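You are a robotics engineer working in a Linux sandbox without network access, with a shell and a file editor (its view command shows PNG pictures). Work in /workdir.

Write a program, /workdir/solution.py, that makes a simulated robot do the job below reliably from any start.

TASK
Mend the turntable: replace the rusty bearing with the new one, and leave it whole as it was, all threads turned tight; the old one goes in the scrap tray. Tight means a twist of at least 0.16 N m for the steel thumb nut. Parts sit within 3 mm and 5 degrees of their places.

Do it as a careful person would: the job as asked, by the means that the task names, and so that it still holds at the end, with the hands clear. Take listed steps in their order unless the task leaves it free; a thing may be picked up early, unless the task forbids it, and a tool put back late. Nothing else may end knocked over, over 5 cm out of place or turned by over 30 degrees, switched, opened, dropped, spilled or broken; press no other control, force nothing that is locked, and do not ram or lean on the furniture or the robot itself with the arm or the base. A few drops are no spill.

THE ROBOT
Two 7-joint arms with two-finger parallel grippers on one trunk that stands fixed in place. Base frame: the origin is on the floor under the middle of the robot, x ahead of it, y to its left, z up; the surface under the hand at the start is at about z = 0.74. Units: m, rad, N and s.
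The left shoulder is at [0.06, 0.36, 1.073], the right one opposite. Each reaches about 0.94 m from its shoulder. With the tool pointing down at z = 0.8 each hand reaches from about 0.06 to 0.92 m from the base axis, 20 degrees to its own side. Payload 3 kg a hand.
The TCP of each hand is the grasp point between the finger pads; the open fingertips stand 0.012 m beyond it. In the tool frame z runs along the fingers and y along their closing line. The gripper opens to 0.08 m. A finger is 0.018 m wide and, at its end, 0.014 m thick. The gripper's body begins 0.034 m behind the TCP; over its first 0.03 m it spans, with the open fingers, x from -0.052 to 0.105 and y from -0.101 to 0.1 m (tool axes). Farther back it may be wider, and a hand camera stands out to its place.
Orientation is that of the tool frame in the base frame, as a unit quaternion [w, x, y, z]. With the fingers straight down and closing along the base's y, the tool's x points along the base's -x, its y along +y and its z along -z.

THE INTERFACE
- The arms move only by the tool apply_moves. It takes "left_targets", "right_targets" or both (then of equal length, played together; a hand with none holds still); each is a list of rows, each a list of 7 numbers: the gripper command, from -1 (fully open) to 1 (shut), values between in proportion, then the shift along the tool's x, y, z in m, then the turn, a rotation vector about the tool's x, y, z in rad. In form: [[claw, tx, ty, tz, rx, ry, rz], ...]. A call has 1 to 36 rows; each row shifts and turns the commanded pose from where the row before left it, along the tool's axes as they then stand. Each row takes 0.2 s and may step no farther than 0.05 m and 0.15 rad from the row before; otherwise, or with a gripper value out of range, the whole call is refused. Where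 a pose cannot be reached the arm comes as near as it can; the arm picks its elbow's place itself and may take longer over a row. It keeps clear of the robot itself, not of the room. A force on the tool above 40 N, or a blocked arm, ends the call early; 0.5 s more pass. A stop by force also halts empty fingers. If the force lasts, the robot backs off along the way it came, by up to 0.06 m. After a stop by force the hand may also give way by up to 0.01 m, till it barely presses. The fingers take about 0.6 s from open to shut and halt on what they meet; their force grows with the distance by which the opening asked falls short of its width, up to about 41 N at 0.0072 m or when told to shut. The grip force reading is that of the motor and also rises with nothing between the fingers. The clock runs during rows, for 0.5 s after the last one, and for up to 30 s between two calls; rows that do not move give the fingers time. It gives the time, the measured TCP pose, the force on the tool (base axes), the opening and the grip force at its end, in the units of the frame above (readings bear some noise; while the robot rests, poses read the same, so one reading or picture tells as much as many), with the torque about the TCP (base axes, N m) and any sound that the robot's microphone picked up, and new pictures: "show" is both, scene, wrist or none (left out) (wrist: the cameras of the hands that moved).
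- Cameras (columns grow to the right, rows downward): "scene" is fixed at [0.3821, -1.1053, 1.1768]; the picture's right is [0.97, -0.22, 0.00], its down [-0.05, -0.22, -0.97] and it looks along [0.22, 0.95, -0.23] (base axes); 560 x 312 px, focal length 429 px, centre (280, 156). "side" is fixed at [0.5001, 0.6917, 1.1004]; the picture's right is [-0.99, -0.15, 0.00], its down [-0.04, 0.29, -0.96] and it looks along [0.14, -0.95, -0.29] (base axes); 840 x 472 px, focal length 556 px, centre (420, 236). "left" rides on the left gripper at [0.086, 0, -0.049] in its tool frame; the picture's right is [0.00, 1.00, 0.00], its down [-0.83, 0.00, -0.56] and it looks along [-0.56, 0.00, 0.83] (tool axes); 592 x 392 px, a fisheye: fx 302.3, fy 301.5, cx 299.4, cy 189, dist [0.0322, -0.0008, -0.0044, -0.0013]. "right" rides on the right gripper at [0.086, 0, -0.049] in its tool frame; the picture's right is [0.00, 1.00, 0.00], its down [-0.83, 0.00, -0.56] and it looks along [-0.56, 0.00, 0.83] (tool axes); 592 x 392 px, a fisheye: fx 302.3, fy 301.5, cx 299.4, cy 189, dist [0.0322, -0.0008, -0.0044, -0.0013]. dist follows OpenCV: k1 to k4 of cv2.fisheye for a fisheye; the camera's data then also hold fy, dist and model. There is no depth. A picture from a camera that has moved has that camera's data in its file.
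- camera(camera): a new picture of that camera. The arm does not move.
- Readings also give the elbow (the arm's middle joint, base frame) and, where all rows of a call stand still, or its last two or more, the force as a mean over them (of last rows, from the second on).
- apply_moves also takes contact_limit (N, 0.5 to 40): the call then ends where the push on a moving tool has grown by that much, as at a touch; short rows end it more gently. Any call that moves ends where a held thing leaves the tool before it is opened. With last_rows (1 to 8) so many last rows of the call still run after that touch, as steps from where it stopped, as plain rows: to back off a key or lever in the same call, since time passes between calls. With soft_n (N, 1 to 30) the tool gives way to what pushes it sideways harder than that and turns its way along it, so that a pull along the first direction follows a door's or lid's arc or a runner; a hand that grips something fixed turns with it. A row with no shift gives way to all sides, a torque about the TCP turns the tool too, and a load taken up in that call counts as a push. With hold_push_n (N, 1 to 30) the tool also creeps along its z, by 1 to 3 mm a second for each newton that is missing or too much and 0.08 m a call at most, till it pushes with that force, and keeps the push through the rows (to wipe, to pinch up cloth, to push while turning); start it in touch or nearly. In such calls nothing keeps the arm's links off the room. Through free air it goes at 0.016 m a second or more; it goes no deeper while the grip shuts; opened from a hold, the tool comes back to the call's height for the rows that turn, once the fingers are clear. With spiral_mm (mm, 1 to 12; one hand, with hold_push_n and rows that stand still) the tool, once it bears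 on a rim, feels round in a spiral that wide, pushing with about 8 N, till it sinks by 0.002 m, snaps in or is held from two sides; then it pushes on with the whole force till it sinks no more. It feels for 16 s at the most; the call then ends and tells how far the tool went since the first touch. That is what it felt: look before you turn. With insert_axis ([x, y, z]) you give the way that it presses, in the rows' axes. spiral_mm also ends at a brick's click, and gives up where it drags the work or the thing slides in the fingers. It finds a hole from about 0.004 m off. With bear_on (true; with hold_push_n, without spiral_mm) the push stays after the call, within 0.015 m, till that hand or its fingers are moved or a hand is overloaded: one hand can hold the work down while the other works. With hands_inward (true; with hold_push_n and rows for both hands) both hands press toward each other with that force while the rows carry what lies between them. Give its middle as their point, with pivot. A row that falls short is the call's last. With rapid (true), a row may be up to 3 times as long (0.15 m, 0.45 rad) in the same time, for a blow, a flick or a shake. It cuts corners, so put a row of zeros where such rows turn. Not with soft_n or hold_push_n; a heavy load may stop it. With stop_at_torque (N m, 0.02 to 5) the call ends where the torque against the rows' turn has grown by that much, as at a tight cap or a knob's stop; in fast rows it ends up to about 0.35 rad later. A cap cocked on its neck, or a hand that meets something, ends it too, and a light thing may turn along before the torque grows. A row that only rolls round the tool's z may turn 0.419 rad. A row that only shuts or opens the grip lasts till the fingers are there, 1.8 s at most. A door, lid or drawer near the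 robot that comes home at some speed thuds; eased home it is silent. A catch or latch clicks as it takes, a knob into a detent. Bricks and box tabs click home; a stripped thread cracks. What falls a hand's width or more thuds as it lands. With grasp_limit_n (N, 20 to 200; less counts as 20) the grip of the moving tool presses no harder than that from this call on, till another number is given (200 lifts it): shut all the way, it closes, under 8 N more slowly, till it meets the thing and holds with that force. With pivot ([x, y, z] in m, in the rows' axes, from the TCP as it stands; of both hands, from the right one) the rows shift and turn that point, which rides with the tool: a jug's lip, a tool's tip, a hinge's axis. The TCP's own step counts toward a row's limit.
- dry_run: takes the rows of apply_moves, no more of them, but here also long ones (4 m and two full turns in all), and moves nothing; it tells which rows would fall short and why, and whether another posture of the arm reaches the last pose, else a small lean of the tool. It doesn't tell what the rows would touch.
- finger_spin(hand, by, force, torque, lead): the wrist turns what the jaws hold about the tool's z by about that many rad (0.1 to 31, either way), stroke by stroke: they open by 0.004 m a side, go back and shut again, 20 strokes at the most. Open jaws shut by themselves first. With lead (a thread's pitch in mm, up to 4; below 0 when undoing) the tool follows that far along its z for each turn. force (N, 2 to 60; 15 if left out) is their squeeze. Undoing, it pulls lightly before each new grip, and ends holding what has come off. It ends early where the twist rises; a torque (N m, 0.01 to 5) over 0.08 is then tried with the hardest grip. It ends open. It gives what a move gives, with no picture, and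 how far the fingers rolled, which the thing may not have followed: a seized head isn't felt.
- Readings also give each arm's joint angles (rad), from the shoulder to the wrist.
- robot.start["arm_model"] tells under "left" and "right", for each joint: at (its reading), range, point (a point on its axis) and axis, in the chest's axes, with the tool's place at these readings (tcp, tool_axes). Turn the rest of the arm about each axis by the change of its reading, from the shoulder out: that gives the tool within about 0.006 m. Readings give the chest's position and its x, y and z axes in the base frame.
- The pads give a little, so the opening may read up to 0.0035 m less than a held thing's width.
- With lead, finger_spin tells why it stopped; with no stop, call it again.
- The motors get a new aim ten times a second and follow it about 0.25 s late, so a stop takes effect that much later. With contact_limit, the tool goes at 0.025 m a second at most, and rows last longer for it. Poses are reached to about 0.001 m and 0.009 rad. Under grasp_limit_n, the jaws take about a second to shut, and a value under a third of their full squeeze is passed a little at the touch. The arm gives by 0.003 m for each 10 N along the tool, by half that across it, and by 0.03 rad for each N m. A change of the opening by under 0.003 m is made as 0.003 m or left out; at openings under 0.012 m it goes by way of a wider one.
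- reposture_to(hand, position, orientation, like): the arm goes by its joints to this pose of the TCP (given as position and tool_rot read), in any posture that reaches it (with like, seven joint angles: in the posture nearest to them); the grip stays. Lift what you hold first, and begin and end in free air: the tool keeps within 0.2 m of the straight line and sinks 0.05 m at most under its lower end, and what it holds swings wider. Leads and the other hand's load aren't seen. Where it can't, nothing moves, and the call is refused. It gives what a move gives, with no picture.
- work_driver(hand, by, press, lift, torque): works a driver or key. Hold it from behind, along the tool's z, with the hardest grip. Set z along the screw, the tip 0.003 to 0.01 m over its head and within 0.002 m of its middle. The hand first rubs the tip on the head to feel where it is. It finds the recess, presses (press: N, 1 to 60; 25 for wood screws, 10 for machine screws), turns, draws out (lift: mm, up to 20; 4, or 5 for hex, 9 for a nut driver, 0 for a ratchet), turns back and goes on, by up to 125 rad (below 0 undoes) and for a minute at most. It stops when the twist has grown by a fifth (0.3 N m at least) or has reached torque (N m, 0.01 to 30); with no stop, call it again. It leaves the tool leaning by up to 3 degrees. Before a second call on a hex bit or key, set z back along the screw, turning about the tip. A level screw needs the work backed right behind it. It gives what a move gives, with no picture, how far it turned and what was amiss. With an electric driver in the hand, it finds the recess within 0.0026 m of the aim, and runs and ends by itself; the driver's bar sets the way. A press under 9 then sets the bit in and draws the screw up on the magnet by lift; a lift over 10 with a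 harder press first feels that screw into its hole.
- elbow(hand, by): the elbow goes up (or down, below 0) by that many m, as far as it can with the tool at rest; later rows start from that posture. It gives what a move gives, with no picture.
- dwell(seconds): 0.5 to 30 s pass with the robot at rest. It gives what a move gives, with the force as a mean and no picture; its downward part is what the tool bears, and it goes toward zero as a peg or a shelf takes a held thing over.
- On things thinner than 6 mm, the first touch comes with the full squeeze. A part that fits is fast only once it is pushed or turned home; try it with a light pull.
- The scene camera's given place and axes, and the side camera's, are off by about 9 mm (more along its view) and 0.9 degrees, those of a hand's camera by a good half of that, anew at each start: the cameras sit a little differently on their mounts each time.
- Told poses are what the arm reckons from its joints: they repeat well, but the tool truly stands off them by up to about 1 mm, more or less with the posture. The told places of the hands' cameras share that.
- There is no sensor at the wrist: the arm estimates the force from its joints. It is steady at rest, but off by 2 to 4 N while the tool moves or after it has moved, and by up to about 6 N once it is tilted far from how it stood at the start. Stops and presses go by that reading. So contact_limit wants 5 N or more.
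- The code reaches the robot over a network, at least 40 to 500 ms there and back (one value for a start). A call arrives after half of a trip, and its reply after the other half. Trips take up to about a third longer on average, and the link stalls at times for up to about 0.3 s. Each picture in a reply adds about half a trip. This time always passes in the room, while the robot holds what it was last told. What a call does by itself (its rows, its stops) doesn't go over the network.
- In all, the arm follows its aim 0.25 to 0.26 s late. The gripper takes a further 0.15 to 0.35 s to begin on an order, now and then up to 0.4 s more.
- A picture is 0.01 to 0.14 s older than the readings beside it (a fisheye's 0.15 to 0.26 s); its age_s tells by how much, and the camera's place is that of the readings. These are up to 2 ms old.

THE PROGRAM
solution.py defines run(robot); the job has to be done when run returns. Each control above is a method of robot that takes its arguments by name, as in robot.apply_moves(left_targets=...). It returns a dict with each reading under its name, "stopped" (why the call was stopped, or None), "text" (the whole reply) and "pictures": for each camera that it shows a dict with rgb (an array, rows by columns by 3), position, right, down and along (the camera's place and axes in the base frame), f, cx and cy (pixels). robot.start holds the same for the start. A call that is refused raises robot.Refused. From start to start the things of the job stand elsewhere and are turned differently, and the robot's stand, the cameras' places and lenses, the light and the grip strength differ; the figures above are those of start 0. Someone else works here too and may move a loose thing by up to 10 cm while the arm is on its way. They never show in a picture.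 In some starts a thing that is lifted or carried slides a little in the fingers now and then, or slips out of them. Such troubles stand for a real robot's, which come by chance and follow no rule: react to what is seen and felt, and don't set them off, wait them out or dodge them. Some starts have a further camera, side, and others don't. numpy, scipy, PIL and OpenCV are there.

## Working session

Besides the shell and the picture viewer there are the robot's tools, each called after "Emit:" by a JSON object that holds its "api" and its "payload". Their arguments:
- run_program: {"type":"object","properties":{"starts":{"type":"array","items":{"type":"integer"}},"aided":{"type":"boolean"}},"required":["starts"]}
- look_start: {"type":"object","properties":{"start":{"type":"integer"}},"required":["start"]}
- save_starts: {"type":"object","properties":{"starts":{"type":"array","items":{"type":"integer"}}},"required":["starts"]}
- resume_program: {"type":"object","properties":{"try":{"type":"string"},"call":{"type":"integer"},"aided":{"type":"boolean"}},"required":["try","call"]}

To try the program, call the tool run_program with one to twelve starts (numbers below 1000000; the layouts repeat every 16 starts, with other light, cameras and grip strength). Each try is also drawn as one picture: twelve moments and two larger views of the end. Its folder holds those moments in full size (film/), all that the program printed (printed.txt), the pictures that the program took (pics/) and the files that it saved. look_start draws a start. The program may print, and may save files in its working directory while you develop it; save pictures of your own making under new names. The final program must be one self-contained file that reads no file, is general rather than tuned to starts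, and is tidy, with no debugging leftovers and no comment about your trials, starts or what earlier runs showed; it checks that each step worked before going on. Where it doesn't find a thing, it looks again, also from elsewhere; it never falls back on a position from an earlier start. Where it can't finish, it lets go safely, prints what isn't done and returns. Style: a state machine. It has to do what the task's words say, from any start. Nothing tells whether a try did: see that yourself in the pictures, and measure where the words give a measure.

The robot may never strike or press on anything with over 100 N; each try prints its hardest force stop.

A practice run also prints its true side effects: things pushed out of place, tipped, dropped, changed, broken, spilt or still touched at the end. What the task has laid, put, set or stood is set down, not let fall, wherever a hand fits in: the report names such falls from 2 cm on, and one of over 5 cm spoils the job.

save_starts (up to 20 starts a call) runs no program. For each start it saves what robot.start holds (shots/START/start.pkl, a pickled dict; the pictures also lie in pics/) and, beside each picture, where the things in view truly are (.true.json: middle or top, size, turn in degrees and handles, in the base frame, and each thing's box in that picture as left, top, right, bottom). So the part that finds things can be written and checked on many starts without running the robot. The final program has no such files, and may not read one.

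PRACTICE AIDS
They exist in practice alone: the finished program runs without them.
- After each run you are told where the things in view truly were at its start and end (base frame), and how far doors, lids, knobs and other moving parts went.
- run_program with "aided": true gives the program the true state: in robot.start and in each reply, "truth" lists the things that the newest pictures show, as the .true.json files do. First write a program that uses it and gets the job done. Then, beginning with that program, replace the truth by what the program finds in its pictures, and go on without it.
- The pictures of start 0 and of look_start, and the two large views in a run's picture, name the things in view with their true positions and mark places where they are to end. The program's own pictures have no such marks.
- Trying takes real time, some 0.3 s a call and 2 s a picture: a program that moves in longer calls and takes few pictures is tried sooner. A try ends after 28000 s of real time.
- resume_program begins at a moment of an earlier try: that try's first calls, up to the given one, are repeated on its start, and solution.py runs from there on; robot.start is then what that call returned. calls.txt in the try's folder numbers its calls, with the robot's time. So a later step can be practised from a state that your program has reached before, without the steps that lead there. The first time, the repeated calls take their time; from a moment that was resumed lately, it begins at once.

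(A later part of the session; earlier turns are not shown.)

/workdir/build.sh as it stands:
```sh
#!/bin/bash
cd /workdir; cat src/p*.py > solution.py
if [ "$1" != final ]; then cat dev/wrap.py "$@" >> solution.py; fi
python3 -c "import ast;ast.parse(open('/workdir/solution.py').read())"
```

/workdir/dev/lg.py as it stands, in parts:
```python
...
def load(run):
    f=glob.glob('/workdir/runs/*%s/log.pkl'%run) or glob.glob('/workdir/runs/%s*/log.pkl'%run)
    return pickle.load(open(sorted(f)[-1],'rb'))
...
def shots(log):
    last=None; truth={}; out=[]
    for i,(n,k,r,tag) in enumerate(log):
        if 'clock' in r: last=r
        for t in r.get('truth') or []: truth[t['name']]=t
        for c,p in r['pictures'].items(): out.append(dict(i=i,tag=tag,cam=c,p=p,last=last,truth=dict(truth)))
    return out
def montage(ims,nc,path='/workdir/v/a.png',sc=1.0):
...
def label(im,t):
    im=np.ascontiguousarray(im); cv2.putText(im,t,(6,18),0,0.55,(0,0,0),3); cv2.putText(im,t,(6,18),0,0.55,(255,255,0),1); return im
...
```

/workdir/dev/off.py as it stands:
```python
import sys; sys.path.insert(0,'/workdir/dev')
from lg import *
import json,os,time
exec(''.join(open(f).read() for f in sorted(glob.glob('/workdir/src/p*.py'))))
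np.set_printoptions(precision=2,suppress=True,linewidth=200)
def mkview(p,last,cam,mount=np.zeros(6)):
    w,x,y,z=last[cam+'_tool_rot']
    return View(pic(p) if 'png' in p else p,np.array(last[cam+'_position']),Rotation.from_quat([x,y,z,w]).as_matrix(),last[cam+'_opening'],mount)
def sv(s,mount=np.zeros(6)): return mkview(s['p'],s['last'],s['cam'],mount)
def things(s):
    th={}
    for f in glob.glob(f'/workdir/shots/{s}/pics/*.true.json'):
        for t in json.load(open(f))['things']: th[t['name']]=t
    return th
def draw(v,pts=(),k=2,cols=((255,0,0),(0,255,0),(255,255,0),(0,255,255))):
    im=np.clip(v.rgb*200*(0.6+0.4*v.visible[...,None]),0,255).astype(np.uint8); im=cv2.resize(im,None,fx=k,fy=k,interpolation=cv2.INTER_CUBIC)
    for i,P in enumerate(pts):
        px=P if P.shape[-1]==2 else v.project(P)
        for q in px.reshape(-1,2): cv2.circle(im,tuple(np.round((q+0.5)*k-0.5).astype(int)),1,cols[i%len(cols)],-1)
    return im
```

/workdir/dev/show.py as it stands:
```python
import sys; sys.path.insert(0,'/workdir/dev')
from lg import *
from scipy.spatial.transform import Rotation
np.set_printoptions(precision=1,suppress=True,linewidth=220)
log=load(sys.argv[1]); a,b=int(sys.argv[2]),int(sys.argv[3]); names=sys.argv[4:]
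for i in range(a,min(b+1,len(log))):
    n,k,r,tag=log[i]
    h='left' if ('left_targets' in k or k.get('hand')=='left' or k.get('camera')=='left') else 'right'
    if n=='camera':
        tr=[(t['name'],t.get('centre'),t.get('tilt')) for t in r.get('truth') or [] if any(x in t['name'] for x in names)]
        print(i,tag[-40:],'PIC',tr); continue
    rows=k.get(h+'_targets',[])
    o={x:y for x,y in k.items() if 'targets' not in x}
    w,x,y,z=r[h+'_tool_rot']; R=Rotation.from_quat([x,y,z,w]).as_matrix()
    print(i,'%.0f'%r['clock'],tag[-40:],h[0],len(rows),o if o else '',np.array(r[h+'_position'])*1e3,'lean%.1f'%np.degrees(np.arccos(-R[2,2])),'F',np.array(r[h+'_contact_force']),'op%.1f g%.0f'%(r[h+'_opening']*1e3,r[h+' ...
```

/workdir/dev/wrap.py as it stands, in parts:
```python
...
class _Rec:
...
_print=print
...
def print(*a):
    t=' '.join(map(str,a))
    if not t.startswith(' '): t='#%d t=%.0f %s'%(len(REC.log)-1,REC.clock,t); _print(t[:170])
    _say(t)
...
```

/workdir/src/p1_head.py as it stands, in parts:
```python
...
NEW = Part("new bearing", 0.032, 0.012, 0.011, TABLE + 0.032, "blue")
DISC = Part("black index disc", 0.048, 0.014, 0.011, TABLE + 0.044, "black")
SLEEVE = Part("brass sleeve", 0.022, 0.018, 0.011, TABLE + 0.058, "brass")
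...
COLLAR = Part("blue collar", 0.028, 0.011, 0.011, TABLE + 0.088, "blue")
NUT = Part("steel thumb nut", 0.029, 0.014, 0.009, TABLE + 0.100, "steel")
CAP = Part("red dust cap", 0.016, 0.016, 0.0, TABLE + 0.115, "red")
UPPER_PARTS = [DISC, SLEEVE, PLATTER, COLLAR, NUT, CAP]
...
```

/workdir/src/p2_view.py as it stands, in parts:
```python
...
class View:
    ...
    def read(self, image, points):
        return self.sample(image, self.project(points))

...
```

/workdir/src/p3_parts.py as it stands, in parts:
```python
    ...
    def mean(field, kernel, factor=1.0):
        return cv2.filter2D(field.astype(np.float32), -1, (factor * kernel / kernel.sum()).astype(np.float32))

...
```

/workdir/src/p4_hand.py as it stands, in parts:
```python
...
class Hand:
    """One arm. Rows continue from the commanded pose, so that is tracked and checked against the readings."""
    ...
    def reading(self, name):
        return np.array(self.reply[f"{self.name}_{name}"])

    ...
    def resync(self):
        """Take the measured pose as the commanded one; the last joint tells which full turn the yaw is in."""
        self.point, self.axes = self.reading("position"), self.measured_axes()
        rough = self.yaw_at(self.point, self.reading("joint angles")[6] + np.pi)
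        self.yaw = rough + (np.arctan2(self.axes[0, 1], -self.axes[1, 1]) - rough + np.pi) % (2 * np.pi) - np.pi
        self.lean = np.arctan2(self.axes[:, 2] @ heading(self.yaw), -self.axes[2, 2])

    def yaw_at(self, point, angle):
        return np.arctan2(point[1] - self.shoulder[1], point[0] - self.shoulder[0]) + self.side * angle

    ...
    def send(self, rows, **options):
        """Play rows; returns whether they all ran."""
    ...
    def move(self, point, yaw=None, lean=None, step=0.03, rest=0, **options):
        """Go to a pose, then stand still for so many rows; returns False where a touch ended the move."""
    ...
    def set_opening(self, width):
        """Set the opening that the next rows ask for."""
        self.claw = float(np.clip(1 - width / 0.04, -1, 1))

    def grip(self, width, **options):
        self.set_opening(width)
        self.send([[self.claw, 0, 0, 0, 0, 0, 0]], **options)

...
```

```bash
cd /workdir; for r in 9 14 0 11 1 2 4 5; do echo == $r; cut -c1-150 runs/016_start$r/notes.txt | sed 's/^ *//; s/black index //; s/steel thumb //; s/red dust //; s/ bearing//; s/brass //; s/white //; s/blue //' | grep -v "^room.* 12.0" | tr '\n' '|' ; echo; done
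```

```text
== 9
sits cap 1.0 48|#29 t=55 take_off/feel_to/lift_to/move ['heard: pop']|down cap 1.2|axis [-1.   0.4 -1.3] [ 1.  -1.1]|sits nut 1.0 48|down nut -0.2|sits collar 1.0 45|down collar 0.3|sits platter 1.0 48|down platter 1.3|sits sleeve 1.0 32|down sleeve 1.1|sits disc 1.0 42|down disc -0.4|sits rusty 1.0 35|room scrap 8.5 5.23|down rusty 0.4|room new 6.0 0.8|held new [ 0.1 -0.7 -0.7] 0.77|on 0.0|sits new 1.0 35|held disc [-0.5 -0.4 -0.5] 0.45|on -0.3|sits disc 1.0 41|held sleeve [-0.3 -0.6  0.7] 0.66|on 0.1|sits sleeve 1.0 31|#256 t=442 Setback in 'fit': the turntable does not stay in view|#295 t=505 Setback in 'fit': the turntable does not stay in view|#334 t=568 Setback in 'fit': the turntable does not stay in view|#334 t=568 Not done.|#335 t=570 give_up/grip ['heard: thud']|
== 14
sits cap 1.0 48|#29 t=62 take_off/feel_to/lift_to/move ['heard: pop']|down cap 0.2|axis [-0.9  0.2 -2.3] [ 0.7 -0.2]|sits nut 1.0 48|down nut 0.1|sits collar 1.0 38|down collar 0.0|sits platter 1.0 48|down platter -0.6|sits sleeve 1.0 33|down sleeve 1.1|sits disc 1.0 39|down disc -0.8|sits rusty 1.0 36|room scrap 8.0 0.8|down rusty -0.3|room new 6.3 5.73|held new [ 0.4 -0.3 -0.1] 0.61|on 0.3|sits new 1.0 36|held disc [ 0.1 -0.  -1.3] 0.5|on 0.1|sits disc 1.0 39|held sleeve [-0.3 -0.3 -1. ] 0.81|on 0.3|sits sleeve 1.0 33|held platter [ 0.7 -0.1 -1.2] 0.89|on 0.2|sits platter 1.0 48|held collar [ 0.3 -0.  -1.3] 0.83|on 0.1|sits collar 1.0 38|room nut 10.8 1.05|held nut [ 0.1  0.  -1.5] 0.78|on -0.3|sits nut 1.0 48|axis [-0.9  0.3  0.5] [ 0.2 -0.4]|twist -0.02 0.19 -0.1|#309 t=656 tighten/leave_nut/move ['right hand out of reach, approached as far as the arm can: row 1 (row 1: the arm is stretched; short by 0.0|#309 t=656 Setback in 'tighten': the right hand did not get where it was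 sent (out of reach)|held cap [-1.1 -0.1  3.3] 0.84|on 7.9|#325 t=686 fit/wiggle_in ['heard: snap']|wiggled -0.4|sits cap 1.0 48|#332 t=699 The turntable is mended.|
== 0
sits cap 1.0 48|#29 t=52 take_off/feel_to/lift_to/move ['heard: pop']|down cap 3.1|axis [-0.6 -0.2 -1.6] [ 1.5 -0.3]|sits nut 1.0 48|down nut 0.8|sits collar 1.0 39|down collar 0.0|sits platter 1.0 48|down platter 0.4|sits sleeve 1.0 33|down sleeve 0.5|sits disc 1.0 39|down disc -0.1|sits rusty 1.0 36|room scrap 8.4 4.98|down rusty 0.4|room new 6.2 5.23|held new [-0.9  1.3  1.2] 0.7|on -0.0|sits new 1.0 36|held disc [-0.2  0.7 -1.2] 0.58|on -0.2|sits disc 1.0 39|room sleeve 10.9 1.05|held sleeve [-0.5  1.  -1.3] 0.65|on -0.2|sits sleeve 1.0 33|held platter [ 0.4  0.6 -1.4] 0.86|on 0.0|sits platter 1.0 48|held collar [-0.1  0.8 -0.9] 0.86|on -0.1|sits collar 1.0 39|held nut [ 0.5  1.1 -0.2] 0.71|on 14.7|on -0.6|sits nut 1.0 48|axis [-0.7 -0.2 -3.6] [ 0.4 -0.8]|twist 0.06 0.28 0.1|twist 0.13 0.29 0.0|sits nut 1.0 48|held cap [-1.3  0.5  3.2] 0.76|on 0.6|#331 t=585 fit/grip ['heard: snap']|sits cap 1.0 48|#337 t=594 The turntable is mended.|
== 11
sits cap 1.0 48|#26 t=46 take_off/feel_to/lift_to/move ['heard: pop']|down cap 0.2|axis [-0.4 -0.6  2. ] [0.1 1.1]|sits nut 1.0 48|down nut 0.7|sits collar 1.0 39|down collar -0.1|sits platter 1.0 48|down platter 1.2|sits sleeve 1.0 33|down sleeve 0.7|sits disc 1.0 39|down disc 0.4|#145 t=264 Setback in 'park': the disc is not where it was set down|sits rusty 1.0 36|room scrap 7.8 5.48|down rusty 0.3|room new 7.0 0.55|held new [-0.8 -0.1  0.9] 0.8|on 0.1|sits new 1.0 36|#190 t=340 Setback in 'fetch': the disc is not to be seen|#195 t=349 Setback in 'fetch': the disc is not to be seen|#210 t=368 Setback in 'fetch': the disc is not to be seen|#210 t=368 Not done.|
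== 1
sits cap 1.0 48|#29 t=54 take_off/feel_to/lift_to/move ['heard: pop']|down cap -0.1|axis [-0.5  0.3  2. ] [-0.1 -1.2]|sits nut 1.0 48|down nut -0.1|sits collar 1.0 39|down collar -0.3|sits platter 1.0 48|down platter -0.8|sits sleeve 1.0 33|down sleeve 0.4|sits disc 1.0 39|down disc 0.4|sits rusty 1.0 36|room scrap 8.4 1.05|down rusty 0.8|room new 5.9 5.23|held new [-0.1 -0.4  0.3] 0.69|on 0.1|sits new 1.0 36|held disc [ 0.  -0.6 -0.8] 0.44|on -0.1|sits disc 1.0 38|held sleeve [-0.2 -0.2 -0.9] 0.69|on -0.1|sits sleeve 1.0 33|held platter [ 0.  -0.5 -1.3] 0.82|on 0.0|sits platter 1.0 48|held collar [-1.3 -0.4 -0.8] 0.78|on 0.1|sits collar 1.0 39|#254 t=437 Setback in 'fetch': the nut is not to be seen|#259 t=445 Setback in 'fetch': the nut is not to be seen|#264 t=453 Setback in 'fetch': the nut is not to be seen|#264 t=453 Not done.|
== 2
sits cap 1.0 48|#26 t=50 take_off/feel_to/lift_to/move ['heard: pop']|down cap 1.0|axis [-0.9  0.3  1.7] [ 1.  -0.3]|sits nut 1.0 48|down nut 0.4|sits collar 1.0 39|down collar 0.4|sits platter 1.0 48|down platter -0.6|sits sleeve 1.0 32|down sleeve 0.5|sits disc 1.0 39|down disc -0.2|sits rusty 1.0 35|room scrap 6.5 0.8|down rusty 0.9|room new 5.1 1.05|held new [-0.7  0.2  1.5] 0.66|on -0.2|sits new 1.0 36|held disc [-1.   0.1 -1.4] 0.58|on 0.1|sits disc 1.0 39|held sleeve [-0.2  0.5 -1.9] 0.77|on -0.3|sits sleeve 1.0 33|held platter [ 0.3  0.5 -1.6] 0.9|on -0.1|sits platter 1.0 48|held collar [ 0.1  0.1 -1. ] 0.88|on -0.3|sits collar 1.0 38|held nut [ 0.5 -0.2 -1. ] 0.86|on -0.5|sits nut 1.0 48|axis [-1.   0.   4.2] [ 0.8 -0.1]|twist 0.03 -0.04 -0.03|twist 0.01 -0.11 -0.01|twist -0.02 -0.06 -0.05|twist -0.08 -0.05 -0.05|#317 t=781 Setback in 'tighten': the nut has not come down tight|axis [-0.7  0.4  0. ] [1.1 0. ]|twist 0.05 0.23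 0.04|twist -0.13 0.29 0.07|sits nut 1.0 48|room cap 6.5 0.55|held cap [-1.5  0.4  4. ] 0.81|on 0.6|sits cap 1.0 48|#395 t=1020 The turntable is mended.|
== 4
sits cap 1.0 48|#26 t=46 take_off/feel_to/lift_to/move ['heard: pop']|down cap 0.6|axis [-0.3 -0.  -2.4] [0.9 0.4]|sits nut 1.0 48|down nut 0.4|sits collar 1.0 40|down collar 0.0|sits platter 1.0 48|down platter -0.5|sits sleeve 1.0 33|down sleeve 1.0|sits disc 1.0 39|down disc -0.4|sits rusty 1.0 36|room scrap 6.8 1.05|down rusty 0.5|room new 7.5 0.8|held new [-0.5 -0.3  0.2] 0.67|on 0.2|sits new 1.0 36|held disc [-0.1  0.1 -0.5] 0.49|on 0.3|sits disc 1.0 39|held sleeve [-0.2 -0.1 -0.6] 0.68|on 0.2|sits sleeve 1.0 33|held platter [ 0.2 -0.1 -0.9] 0.8|on 0.1|sits platter 1.0 48|held collar [ 0.5 -0.4 -0. ] 0.59|on 0.4|sits collar 1.0 39|held nut [ 0.1  0.1 -0.3] 0.73|on -0.0|sits nut 1.0 48|axis [-0.4  0.1 -1.9] [0.4 0.3]|twist 0.06 0.59 0.32|sits nut 1.0 48|held cap [-1.2 -0.3  4.7] 0.71|on 0.7|sits cap 1.0 48|#323 t=582 The turntable is mended.|
== 5
sits cap 1.0 48|#29 t=55 take_off/feel_to/lift_to/move ['heard: pop']|down cap 0.3|axis [-0.5  0.1 -4.5] [0.6 0.2]|sits nut 1.0 48|down nut 0.2|sits collar 1.0 38|down collar 0.1|sits platter 1.0 48|down platter -0.5|sits sleeve 1.0 34|down sleeve 0.5|sits disc 1.0 39|down disc -0.3|sits rusty 1.0 36|room scrap 8.3 4.98|down rusty -0.4|room new 6.2 0.55|held new [-0.   0.2  1.8] 0.62|on -0.1|sits new 1.0 36|held disc [ 0.3  0.3 -1. ] 0.65|on 0.2|sits disc 1.0 39|held sleeve [-0.9  0.3 -2.5] 0.71|on 0.6|sits sleeve 1.0 34|held platter [ 0.3  0.3 -1.4] 0.88|on 0.1|sits platter 1.0 48|held collar [ 0.6  0.2 -1.1] 0.78|on -0.2|sits collar 1.0 38|held nut [-0.3  0.1 -0.2] 0.75|on -0.5|sits nut 1.0 48|axis [-0.9  0.4 -0.7] [0.5 0.1]|twist -0.06 0.23 -0.03|sits nut 1.0 48|held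 cap [-1.8  0.3  3.9] 0.73|on 0.7|sits cap 1.0 48|#330 t=605 The turntable is mended.|
```

```bash
cd /workdir; cat > /tmp/t3.py <<'E'
exec(open('/workdir/dev/off.py').read())
ims=[]
for r,idx in (('016_start9',[240,244]),('016_start11',[145,190]),('016_start1',[254,259])):
    log=load(r)
    S=shots(log)
    for i in idx:
        s=min(S,key=lambda s:abs(s['i']-i))
        j=log[s['i']][2]['job']; v=sv(s,j['mount'][s['cam']])
        print(s['i'],s['tag'],j['loose'].get('black index disc'),j['loose'].get('steel thumb nut'))
        ims.append(label(draw(v,[],k=1),'%s %d'%(r,s['i'])))
montage(ims,2,sc=1.4)
E
python3 /tmp/t3.py; python3 dev/show.py 016_start2 283 345 base nut | cut -c1-260
```

```text
240 fit/hover/find_base/look_down_on None (array([0.45, 0.01, 0.75]), array([0., 0., 1.]))
244 fit/hover/find_base/look_down_on None (array([0.45, 0.01, 0.75]), array([0., 0., 1.]))
145 park/set_down (array([0.86, 0.21, 0.75]), array([0., 0., 1.])) (array([0.65, 0.13, 0.75]), array([0., 0., 1.]))
190 fetch (array([0.86, 0.21, 0.75]), array([0., 0., 1.])) (array([0.65, 0.13, 0.75]), array([0., 0., 1.]))
254 fetch None (array([ 0.52, -0.04,  0.75]), array([0., 0., 1.]))
259 fetch None (array([ 0.52, -0.04,  0.75]), array([0., 0., 1.]))
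283 534 tighten/turn_nut/move l 13  [736.9  47.  857.4] lean0.1 F [1.  1.3 2.1] op41.8 g0 
284 536 tighten/turn_nut/grip l 1 {'grasp_limit_n': 25} [737.2  47.1 857.4] lean0.1 F [0.8 0.4 2.6] op28.1 g22 
285 539 tighten/turn_nut/move l 13  [737.4  47.4 856.6] lean0.2 F [4.4 4.8 2.4] op28.1 g21 
286 541 tighten/turn_nut/grip l 1  [737.3  47.3 856.5] lean0.2 F [1.3 2.9 0.5] op41.8 g0 
287 544 tighten/turn_nut/move l 13  [737.2  46.7 855.6] lean0.2 F [3.1 2.2 0.1] op41.8 g0 
288 546 tighten/turn_nut/grip l 1 {'grasp_limit_n': 25} [737.2  46.8 855.3] lean0.2 F [3.  1.8 1.3] op28.8 g22 
289 550 tighten/turn_nut/move l 13  [737.6  47.  854.7] lean0.3 F [6.  1.4 0.7] op28.8 g22 
290 552 tighten/turn_nut/grip l 1  [736.9  46.1 855.9] lean0.3 F [1.6 0.6 0.8] op41.8 g0 
291 555 tighten/turn_nut/move l 13  [736.5  46.8 855.5] lean0.1 F [2.7 2.8 2.4] op41.8 g0 
292 557 tighten/turn_nut/grip l 1 {'grasp_limit_n': 25} [737.1  46.6 855.6] lean0.1 F [3.2 2.6 2.4] op28.4 g22 
293 560 tighten/turn_nut/move l 13  [737.7  47.1 854.8] lean0.2 F [4.5 3.  1. ] op28.1 g22 
294 562 tighten/turn_nut/grip l 1  [736.7  46.2 854.9] lean0.2 F [2.4 3.  1.2] op42.1 g0 
295 564 tighten/turn_nut/move l 6  [737.2  46.8 854.4] lean0.2 F [2.5 3.5 1. ] op42.1 g0 
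296 598 tighten l 0 {'hand': 'left', 'by': 6.283185307179586, 'force': 20, 'lead': 1.25, 'torque': 0.3} [737.3  47.1 854. ] lean0.0 F [ 3.8 -0.1  1.4] op44.6 g0 the twist at the wrist rose to the torque asked for
297 600 tighten/move l 1  [737.7  47.7 853.9] lean0.1 F [1.6 0.  1.3] op41.8 g0 
298 602 tighten/grip l 1 {'grasp_limit_n': 25} [737.5  47.5 853.8] lean0.1 F [ 1.5 -0.3  0.9] op28.4 g22 
299 603 tighten/move l 3  [737.4  47.5 853.9] lean0.2 F [0.2 0.7 1.8] op28.1 g19 
300 605 tighten/grip l 1  [737.5  47.5 853.9] lean0.2 F [0.2 1.2 1.5] op41.8 g0 
301 657 tighten l 0 {'hand': 'left', 'by': 6.283185307179586, 'force': 20, 'lead': 1.25, 'torque': 0.3} [737.6  46.7 854.3] lean0.6 F [ 3.3  0.6 -0.4] op43.6 g0 the twist at the wrist rose to the torque asked for
302 659 tighten/move l 3  [737.5  47.4 853.7] lean0.1 F [3.1 1.6 1.2] op43.6 g0 
303 661 tighten/grip l 1 {'grasp_limit_n': 25} [737.2  47.1 853.7] lean0.1 F [-0.3  3.7  2.1] op28.4 g22 
304 662 tighten/move l 3  [737.1  46.9 853.7] lean0.2 F [1.8 1.1 2.4] op28.1 g20 
305 664 tighten/grip l 1  [737.2  47.  853.8] lean0.2 F [2.  1.2 2.4] op41.8 g0 
306 721 tighten l 0 {'hand': 'left', 'by': 6.283185307179586, 'force': 20, 'lead': 1.25, 'torque': 0.3} [736.9  46.6 854.7] lean0.3 F [1.9 1.3 2. ] op43.9 g0 
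307 723 tighten/move l 6  [736.6  47.1 854.5] lean0.2 F [3.  0.4 0.3] op41.0 g0 
308 724 tighten/grip l 1 {'grasp_limit_n': 25} [736.8  47.1 854.5] lean0.2 F [3.  0.1 0. ] op28.4 g22 
309 726 tighten/move l 3  [736.8  47.  854.6] lean0.2 F [2.4 0.4 2.3] op28.1 g22 
310 728 tighten/grip l 1  [736.8  47.1 854.7] lean0.2 F [2.4 0.6 2.2] op41.8 g0 
311 772 tighten l 0 {'hand': 'left', 'by': 6.283185307179586, 'force': 20, 'lead': 1.25, 'torque': 0.3} [735.8  48.2 855.4] lean0.2 F [3.6 2.  0.6] op43.9 g0 
312 773 tighten/move l 2  [735.7  47.8 854.5] lean0.2 F [2.9 2.  1.3] op41.0 g0 
313 775 tighten/grip l 1 {'grasp_limit_n': 25} [736.1  48.1 854.5] lean0.2 F [2.9 2.2 1.4] op28.4 g22 
314 777 tighten/move l 3  [736.4  48.1 854.3] lean0.1 F [2.6 2.5 1. ] op28.1 g22 
315 779 tighten/grip l 1  [736.4  48.1 854.2] lean0.1 F [2.4 3.1 0.9] op41.8 g0 
316 780 tighten/leave_nut/lift_to/move l 2  [735.9  47.4 895.8] lean0.1 F [ 3.3  1.5 -0.9] op41.8 g0 
317 781 tighten/leave_nut/move l 3  [736.   48.4 896.2] lean0.2 F [2.3 1.4 1.4] op41.8 g0 
318 782 regroup/lift_to/move l 1  [736.   48.2 896.1] lean0.2 F [2.8 0.9 1.3] op41.8 g0 
319 785 group/find_base/look_down_on/travel/move l 9  [ 708.9   25.9 1079.5] lean44.8 F [1.6 1.6 2. ] op41.8 g0 
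320 regroup/find_base/look_down_on PIC [('turntable base', [0.737, 0.047, 0.802], 0), ('steel thumb nut', [0.737, 0.047, 0.847], 0)]
321 789 n_nut/grip_nut_upright/hover/travel/move l 9  [736.   47.1 895.6] lean44.8 F [ 3.6  2.7 -0.7] op41.8 g0 
322 tighten/turn_nut/grip_nut_upright/hover PIC [('turntable base', [0.737, 0.047, 0.802], 0), ('steel thumb nut', [0.737, 0.047, 0.847], 0)]
323 792 tighten/turn_nut/grip_nut_upright/move l 8  [735.3  46.9 896.1] lean0.2 F [2.8 0.5 2. ] op41.8 g0 
324 794 tighten/turn_nut/grip_nut_upright/move l 3  [735.3  46.9 896.2] lean0.2 F [2.7 0.3 2.2] op41.8 g0 
325 tighten/turn_nut/grip_nut_upright PIC [('turntable base', [0.737, 0.047, 0.802], 0), ('steel thumb nut', [0.737, 0.047, 0.847], 0)]
326 797 tighten/turn_nut/grip_nut_upright/move l 10  [735.3  46.7 896.4] lean0.1 F [4.5 2.  1.7] op41.8 g0 
327 tighten/turn_nut/grip_nut_upright PIC [('turntable base', [0.737, 0.047, 0.802], 0), ('steel thumb nut', [0.737, 0.047, 0.847], 0)]
328 799 tighten/turn_nut/grip_nut_upright/move l 2  [736.7  47.  896.4] lean0.2 F [3.3 1.  0.7] op41.8 g0 
329 801 ut/grip_nut_upright/feel_to/lift_to/move l 7 {'contact_limit': 8} [736.7  47.3 861.2] lean0.2 F [3.  0.9 1.9] op41.8 g0 
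330 802 tighten/turn_nut/move l 1  [736.6  47.3 861.3] lean0.2 F [2.9 0.8 2. ] op41.8 g0 
331 805 tighten/turn_nut/grip l 1 {'grasp_limit_n': 25} [736.4  46.8 861.2] lean0.2 F [2.4 1.3 1.3] op28.4 g21 
332 808 tighten/turn_nut/move l 13  [736.3  47.1 860.3] lean0.2 F [3.  1.9 2.3] op27.7 g20 
333 809 tighten/turn_nut/grip l 1  [736.3  47.  860.3] lean0.2 F [3.9 0.6 1.8] op41.8 g0 
334 813 tighten/turn_nut/move l 13  [736.1  47.3 859.8] lean0.2 F [3.2 2.3 1.6] op41.8 g0 
335 815 tighten/turn_nut/grip l 1 {'grasp_limit_n': 25} [736.3  46.8 860.1] lean0.2 F [3.2 2.6 1.6] op28.4 g21 
336 818 tighten/turn_nut/move l 13  [736.4  47.2 860.4] lean0.3 F [3.  4.2 1. ] op27.7 g20 
337 820 tighten/turn_nut/grip l 1  [736.3  46.5 859.6] lean0.3 F [1.9 1.1 0.8] op41.8 g0 
338 823 tighten/turn_nut/move l 13  [736.5  47.7 860.2] lean0.2 F [2.8 1.2 0.8] op41.8 g0 
339 826 tighten/turn_nut/grip l 1 {'grasp_limit_n': 25} [736.4  47.  860.1] lean0.2 F [2.5 1.8 0.4] op28.4 g22 
340 829 tighten/turn_nut/move l 13  [737.   47.2 859.6] lean0.1 F [5.  3.5 2.1] op27.7 g20 
341 831 tighten/turn_nut/grip l 1  [736.7  46.2 858.1] leannan F [2.4 1.2 0.2] op41.8 g0 
342 834 tighten/turn_nut/move l 13  [736.6  46.9 858.2] lean0.3 F [3.1 3.  0.9] op41.8 g0 
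343 836 tighten/turn_nut/grip l 1 {'grasp_limit_n': 25} [736.6  46.6 858.2] lean0.1 F [2.2 3.6 1. ] op28.4 g22 
344 840 tighten/turn_nut/move l 13  [737.   47.4 857.6] lean0.2 F [3.1 6.7 0.6] op28.4 g21 
345 841 tighten/turn_nut/grip l 1  [736.3  46.6 857.5] lean0.2 F [3.1 2.7 0.3] op42.1 g0 /workdir/dev/show.py:15: RuntimeWarning: invalid value encountered in arccos
  print(i,'%.0f'%r['clock'],tag[-40:],h[0],len(rows),o if o else '',np.array(r[h+'_position'])*1e3,'lean%.1f'%np.degrees(np.arccos(-R[2,2])),'F',np.array(r[h+'_contact_force']),'op%.1f g%.0f'%(r[h+'_opening']*1e3,r[h+'_grasp_force']),(r['stopped'] or '')[:90])
```

View /workdir/v/a.png

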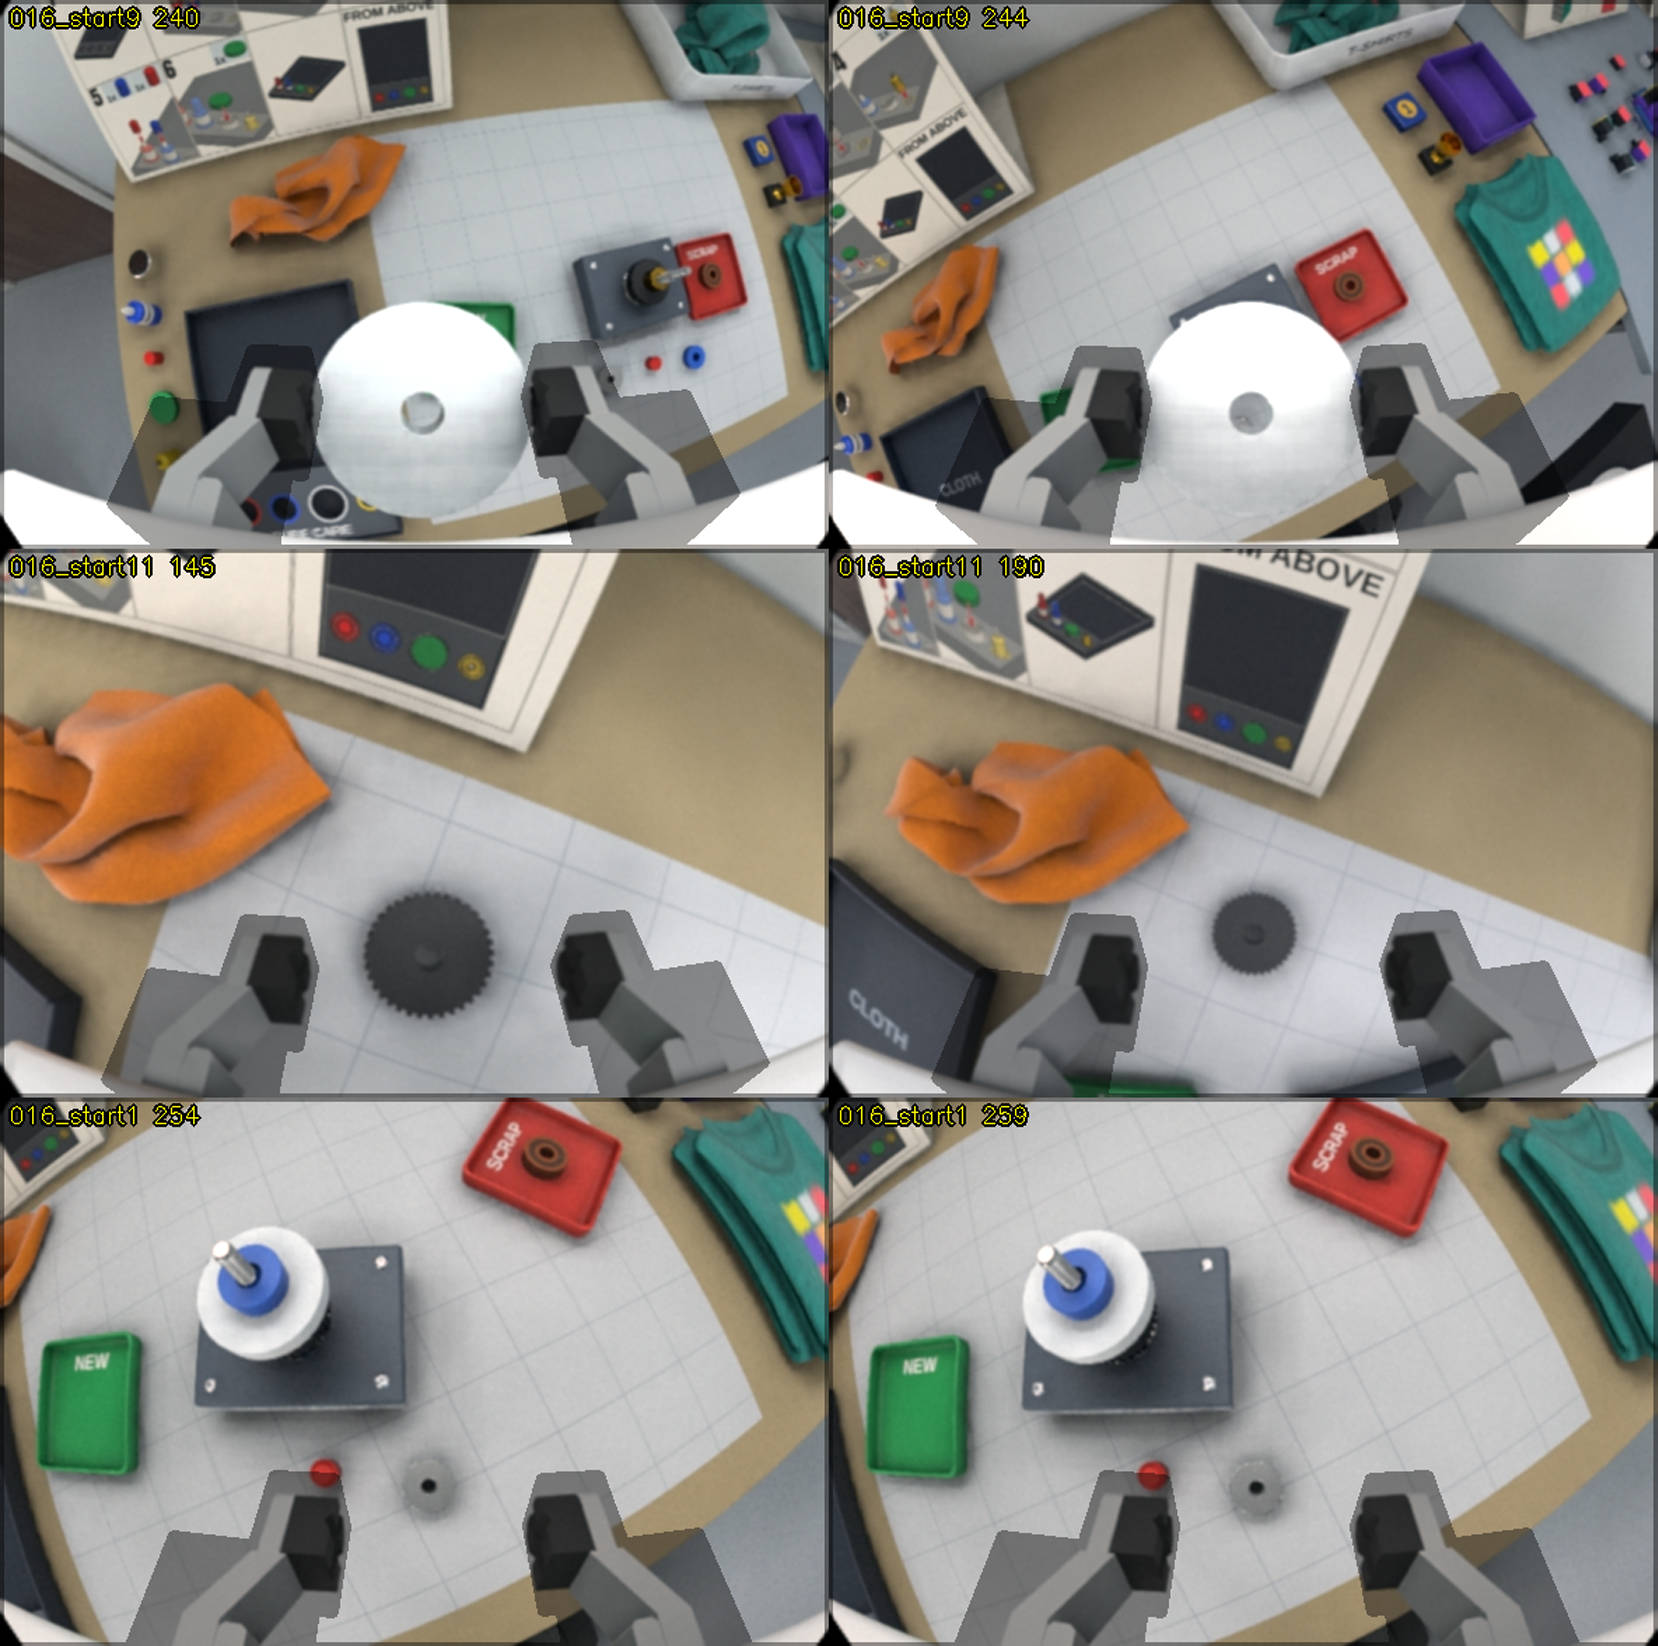

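```bash
cd /workdir; cat > dev/nudge.py <<'E'
import sys; sys.path.insert(0,'/workdir/dev')
from lg import *
for f in sorted(sum([glob.glob('/workdir/runs/%s*/log.pkl'%a) for a in sys.argv[1:]],[])):
    log=pickle.load(open(f,'rb')); last={}; touched={}
    for i,(n,k,r,tag) in enumerate(log):
        j=r.get('job') or {}
        if j.get('held'): touched[j['held']]=i
        if 'left the tool' in (r.get('stopped') or ''): print(f.split('/')[-2],i,'SLIP',j.get('held'),tag)
        for t in r.get('truth') or []:
            if 'centre' not in t or 'yaw' not in t or 'shirt' in t['name']: continue
            nm=t['name']
            if nm in last:
                i0,t0=last[nm]
                d=np.array(t['centre'])-t0['centre']; dy=(t['yaw']-t0['yaw']+180)%360-180
                if (np.hypot(*d[:2])>0.0035 or (abs(dy)>3 and ('base' in nm or 'tray' in nm))) and touched.get(nm,-1)<i0-1 and j.get('held')!=nm: print(f.split('/')[-2],i0,i,nm,(d*1e3).round(),dy,tag[-40:])
            last[nm]=(i,t)
E
python3 dev/nudge.py 015 016; python3 - <<'E'
import sys; sys.path.insert(0,'/workdir/dev')
from lg import *
log=load('016_start2')
for i in (296,301,306,311): print(i,[l for l in log[i][2]['text'].split('\n') if not l.startswith(('left_','right_','chest','left j'))])
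for i,(n,k,r,tag) in enumerate(log):
    if i>262 and n=='finger_spin' : print(i,r['clock'],r['stopped'])
    if i>262 and n=='camera': print(i,[(t['name'][:9],t['yaw'],t['foot_top_z']) for t in r['truth'] if t['name'] in('turntable base','steel thumb nut')])
E
ls runs/007_start0; tail -5 runs/007_start0/printed.txt | cut -c1-300
```

```text
016_start2 343 344 turntable base [0. 1. 0.] -4.0 tighten/turn_nut/move
016_start9 334 335 spares tray [ -5. -23.   0.] 11.0 give_up/grip
296 ['clock: 598.4', 'fingers rolled: 3.019', 'strokes: 5', 'stopped: the twist at the wrist rose to the torque asked for']
301 ['clock: 657.3', 'fingers rolled: 5.585', 'strokes: 7', 'stopped: the twist at the wrist rose to the torque asked for']
306 ['clock: 720.6', 'fingers rolled: 6.283', 'strokes: 8']
311 ['clock: 771.6', 'fingers rolled: 6.283', 'strokes: 5']
264 [('turntable', -84.0, [0.74, 0.863]), ('steel thu', 177.0, [0.847, 0.861])]
296 598.4 the twist at the wrist rose to the torque asked for
301 657.3 the twist at the wrist rose to the torque asked for
306 720.6 None
311 771.6 None
320 [('turntable', -87.0, [0.74, 0.863]), ('steel thu', 174.0, [0.84, 0.854])]
322 [('turntable', -87.0, [0.74, 0.863]), ('steel thu', 174.0, [0.84, 0.854])]
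325 [('turntable', -87.0, [0.74, 0.863]), ('steel thu', 174.0, [0.84, 0.854])]
327 [('turntable', -87.0, [0.74, 0.863]), ('steel thu', 174.0, [0.84, 0.854])]
359 914.2 the twist at the wrist rose to the torque asked for
364 965.3 None
372 [('turntable', -103.0, [0.74, 0.863]), ('steel thu', 158.0, [0.84, 0.854])]
374 [('turntable', -103.0, [0.74, 0.863]), ('steel thu', 158.0, [0.84, 0.854])]
376 [('turntable', -103.0, [0.74, 0.863]), ('steel thu', 158.0, [0.84, 0.854])]
378 [('turntable', -103.0, [0.74, 0.863]), ('steel thu', 158.0, [0.84, 0.854])]
380 [('turntable', -103.0, [0.74, 0.863]), ('steel thu', 158.0, [0.84, 0.854])]
386 [('turntable', -103.0, [0.74, 0.863]), ('steel thu', 158.0, [0.84, 0.854])]
392 [('turntable', -103.0, [0.74, 0.863]), ('steel thu', 158.0, [0.84, 0.854])]
394 [('turntable', -103.0, [0.74, 0.863]), ('steel thu', 158.0, [0.84, 0.854])]
bare.pkl
bares.pkl
calls.txt
collar0.pkl
collar1.pkl
collar2.pkl
collar3.pkl
collars.pkl
film
film.png
index0.pkl
index1.pkl
index2.pkl
index3.pkl
indexs.pkl
nut.pkl
pics
platter0.pkl
platter1.pkl
platter2.pkl
platter3.pkl
platters.pkl
printed.txt
rusty0.pkl
rusty1.pkl
rusty2.pkl
rusty3.pkl
rustys.pkl
sleeve0.pkl
sleeve1.pkl
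sleeve2.pkl
sleeve3.pkl
sleeves.pkl
solution.py
top.pkl
     ['stopped in row 3 (left hand): the force on the tool passed its limit at 40 N (the readings are from after the stop); the commanded pose is now the measured one']
move t=206.6 [ 0.7031 -0.156   0.8725] F [-5.5, 4.9, 5.2] Tz -0.57 o 0.0307 24.3 q [-0.32  0.56 -1.72]
     ["stopped in row 3 (left hand): the force on the tool changed by as much as was asked; the commanded pose now lies on the row's line, as far along as the tool got"]
grip t=207.8 [ 0.7044 -0.1551  0.8723] F [-1.2, 2.9, 3.6] Tz -0.49 o 0.0517 0.0 q [-0.32  0.56 -1.73]
   TRUTH rusty bearing [0.59, -0.206, 0.748] -173.0 0 [0.742, 0.754]
```

```bash
cd /workdir; for r in 0 2 4 5 14; do grep -n "finger_spin" runs/016_start$r/calls.txt | head -1 | cut -c1-100; done; cat > dev/e1.py <<'E'

def run(robot):
    global REC
    REC=_Rec(robot)
    name='left' if robot.start['left_position'][2]<0.9 else 'right'
    h=Hand(REC,name); h.set_opening(0.042)
    def tz(n=3):
        o=[]
        for _ in range(n):
            h.send([[h.claw,0,0,0,0,0,0]]); o.append(h.reading('ft_torque')[2])
        return o
    def tr():
        T={t['name']:t for t in REC.camera(camera=name)['truth']}
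        return [T[n]['yaw'] for n in('turntable base','steel thumb nut')]
    h.move(h.point,h.yaw_at(h.point,2.4+h.side*2.0),0.0)
    print('open',tz(),tr())
    h.grip(0,grasp_limit_n=200)
    print('shut',tz(),h.reading('grasp_force'))
    for k in range(3):
        r=REC.apply_moves(**{name+'_targets':[[1,0,0,-0.00001,0,0,0.06]]*36},stop_at_torque=0.3); h.reply=r; h.resync()
        print(round(h.yaw,3),r[name+'_ft_torque'][2],tr(),(r['stopped'] or '')[:130])
        if r['stopped']: break
    print('after',tz())
    for k in range(6):
        h.move(h.point,h.yaw-0.03,rest=1); print(' ',round(h.yaw,3),tz(2),tr(),h.reading('opening'))
    h.grip(0.042); print('open',tz(),tr())
    _print('\n'.join(REC.lines[-8:-1]))
E
./build.sh dev/e1.py
```

```text
305:305 521.7 s finger_spin
296:296 598.4 s finger_spin
296:296 543.4 s finger_spin
303:303 567.1 s finger_spin
303:303 645.8 s finger_spin
```

Emit:
{"api": "resume_program", "payload": {"try": "016_start2", "call": 295, "aided": true}}

```text
start 2: the program ran to its end; ended at 623 s after 45 calls; force stops 0; side effects: none; picture: runs/017_start2/film.png
truly, at the start (base frame, m): turntable base middle [0.738, 0.047, 0.802], turned -84.0 degrees; new bearing middle [0.713, 0.243, 0.75], turned -113.0 degrees; black index disc middle [0.738, 0.047, 0.791], turned -84.0 degrees; brass sleeve middle [0.738, 0.047, 0.807], turned -84.0 degrees; white platter middle [0.738, 0.047, 0.822], turned -84.0 degrees; blue collar middle [0.738, 0.047, 0.833], turned -84.0 degrees; steel thumb nut middle [0.738, 0.047, 0.847], turned -84.0 degrees; red dust cap middle [0.738, 0.047, 0.863], turned -84.0 degrees; rusty bearing middle [0.738, 0.047, 0.778], turned -84.0 degrees; turn scrap top [0.671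, -0.107, 0.744], turned -117.0 degrees; folded teal t-shirt middle [0.605, -0.314, 0.771], turned -89.0 degrees; spares tray middle [0.713, 0.243, 0.748], turned -113.0 degrees; folded teal t-shirt middle [0.615, -0.31, 0.75], turned -91.0 degrees; trophy middle [0.765, -0.24, 0.766], turned -90.0 degrees; scrap tray middle [0.671, -0.107, 0.748], turned -117.0 degrees; cube care case middle [0.63, 0.45, 0.752], turned -90.0 degrees
truly, at the end (base frame, m): turntable base middle [0.738, 0.047, 0.802], turned -84.0 degrees; new bearing middle [0.738, 0.048, 0.778], turned -127.0 degrees; black index disc middle [0.738, 0.047, 0.791], turned -78.0 degrees; brass sleeve middle [0.738, 0.047, 0.807], turned -79.0 degrees; white platter middle [0.738, 0.047, 0.822], turned -84.0 degrees; blue collar middle [0.738, 0.047, 0.833], turned -84.0 degrees; steel thumb nut middle [0.738, 0.047, 0.847], turned -179.0 degrees; red dust cap middle [0.658, 0.027, 0.748], turned -103.0 degrees; rusty bearing middle [0.672, -0.107, 0.75], turned -111.0 degrees; turn scrap top [0.671, -0.107, 0.744], turned -117.0 degrees; scrap tray middle [0.671, -0.107, 0.748], turned -117.0 degrees; spares tray middle [0.713, 0.243, 0.748], turned -113.0 degrees; trophy middle [0.765, -0.24, 0.766], turned -90.0 degrees; medal middle [0.835, -0.24, 0.749], turned -86.0 degrees; orange cloth middle [0.861, 0.386, 0.755], its own corners [[0.829, 0.486, 0.741], [0.863, 0.412, 0.741], [0.937, 0.324, 0.741], [0.907, 0.425, 0.742]], 27% lying open; folded teal t-shirt middle [0.615, -0.31, 0.75], turned -91.0 degrees
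#5 t=571 open [np.float64(0.06), np.float64(0.06), np.float64(0.06)] [-84.0, -2.0]
#9 t=576 shut [np.float64(-0.03), np.float64(-0.03), np.float64(-0.03)] 37.0
#11 t=585 1.799 0.0 [-84.0, -124.0] 
#13 t=590 0.96 -0.26 [-84.0, -171.0] stopped in row 15 (left hand): the torque grew by the amount asked; the commanded pose is now the measured one
#16 t=594 after [np.float64(-0.28), np.float64(-0.27), np.float64(-0.24)]
#45 t=622 open [np.float64(0.01), np.float64(0.01), np.float64(0.01)] [-84.0, -179.0]
#16 t=594 after [np.float64(-0.28), np.float64(-0.27), np.float64(-0.24)]
  0.93 [np.float64(0.21), np.float64(0.23)] [-84.0, -172.0] 0.0277
  0.9 [np.float64(0.2), np.float64(0.19)] [-84.0, -173.0] 0.0277
  0.87 [np.float64(0.21), np.float64(0.19)] [-84.0, -175.0] 0.0277
  0.84 [np.float64(0.2), np.float64(0.19)] [-84.0, -176.0] 0.0277
  0.81 [np.float64(0.23), np.float64(0.22)] [-84.0, -178.0] 0.0277
  0.78 [np.float64(0.22), np.float64(0.19)] [-84.0, -179.0] 0.0277
```

```bash
cd /workdir; python3 - <<'E'
s=open('dev/e1.py').read()
a=s.index("    for k in range(3):"); b=s.index("    h.grip(0.042)")
s=s[:a]+'''    o=[]
    for d in [0.4]*4+[0.15]*7+[0.07]*14:
        h.move(h.point,h.yaw-d,rest=1); o.append('%.0f:%.2f:%s'%(np.degrees(h.yaw),h.reading('ft_torque')[2],'/'.join('%.0f'%x for x in tr())))
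    _print(' '.join(o))
'''+"    h.grip(0.042); print('open',np.mean(tz()),tr())\n"
open('dev/e1.py','w').write(s)
E
./build.sh dev/e1.py
```

```text
(no output)
```

Emit:
{"api": "resume_program", "payload": {"try": "016_start2", "call": 295, "aided": true}}

```text
start 2: the program ran to its end; ended at 629 s after 64 calls; force stops 0; side effects: none; picture: runs/018_start2/film.png
truly, at the start (base frame, m): turntable base middle [0.738, 0.047, 0.802], turned -84.0 degrees; new bearing middle [0.713, 0.243, 0.75], turned -113.0 degrees; black index disc middle [0.738, 0.047, 0.791], turned -84.0 degrees; brass sleeve middle [0.738, 0.047, 0.807], turned -84.0 degrees; white platter middle [0.738, 0.047, 0.822], turned -84.0 degrees; blue collar middle [0.738, 0.047, 0.833], turned -84.0 degrees; steel thumb nut middle [0.738, 0.047, 0.847], turned -84.0 degrees; red dust cap middle [0.738, 0.047, 0.863], turned -84.0 degrees; rusty bearing middle [0.738, 0.047, 0.778], turned -84.0 degrees; turn scrap top [0.671, -0.107, 0.744], turned -117.0 degrees; folded teal t-shirt middle [0.605, -0.314, 0.771], turned -89.0 degrees; spares tray middle [0.713, 0.243, 0.748], turned -113.0 degrees; folded teal t-shirt middle [0.615, -0.31, 0.75], turned -91.0 degrees; trophy middle [0.765, -0.24, 0.766], turned -90.0 degrees; scrap tray middle [0.671, -0.107, 0.748], turned -117.0 degrees; cube care case middle [0.63, 0.45, 0.752], turned -90.0 degrees
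truly, at the end (base frame, m): turntable base middle [0.737, 0.047, 0.802], turned -84.0 degrees; new bearing middle [0.738, 0.048, 0.778], turned -127.0 degrees; black index disc middle [0.738, 0.047, 0.791], turned -78.0 degrees; brass sleeve middle [0.738, 0.047, 0.807], turned -79.0 degrees; white platter middle [0.738, 0.047, 0.822], turned -84.0 degrees; blue collar middle [0.738, 0.047, 0.833], turned -84.0 degrees; steel thumb nut middle [0.737, 0.047, 0.847], turned 176.0 degrees; red dust cap middle [0.658, 0.027, 0.748], turned -103.0 degrees; rusty bearing middle [0.672, -0.107, 0.75], turned -111.0 degrees; turn scrap top [0.671, -0.107, 0.744], turned -117.0 degrees; scrap tray middle [0.671, -0.107, 0.748], turned -117.0 degrees; spares tray middle [0.713, 0.243, 0.748], turned -113.0 degrees; trophy middle [0.765, -0.24, 0.766], turned -90.0 degrees; medal middle [0.835, -0.24, 0.749], turned -86.0 degrees; orange cloth middle [0.861, 0.386, 0.755], its own corners [[0.829, 0.486, 0.741], [0.863, 0.412, 0.741], [0.937, 0.324, 0.741], [0.907, 0.425, 0.742]], 27% lying open; folded teal t-shirt middle [0.615, -0.31, 0.75], turned -91.0 degrees
#5 t=571 open [np.float64(0.06), np.float64(0.06), np.float64(0.06)] [-84.0, -2.0]
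#9 t=576 shut [np.float64(-0.03), np.float64(-0.04), np.float64(-0.02)] 37.0
204:-0.17:-84/-24 181:0.00:-84/-46 159:0.02:-84/-69 136:0.00:-84/-92 127:-0.06:-84/-100 118:-0.04:-84/-109 110:-0.13:-84/-117 101:0.05:-84/-126 93:-0.09:-84/-135 84:-0.01:-84/-143 75:0.11:-84/-152 71:0.04:-84/-155 67:0.16:-84/-159 63:0.17:-84/-163 59:0.14:-84/-167 55:0.20:-84/-170 51:0.08:-84/-174 47:0.31:-84/-178 43:0.13:-84/178 39:0.43:-84/176 35:0.61:-84/176 31:0.09:-84/176 27:0.22:-84/176 23:0.35:-84/176 19:0.04:-84/176
#64 t=628 open 0.11 [-84.0, 176.0]
```

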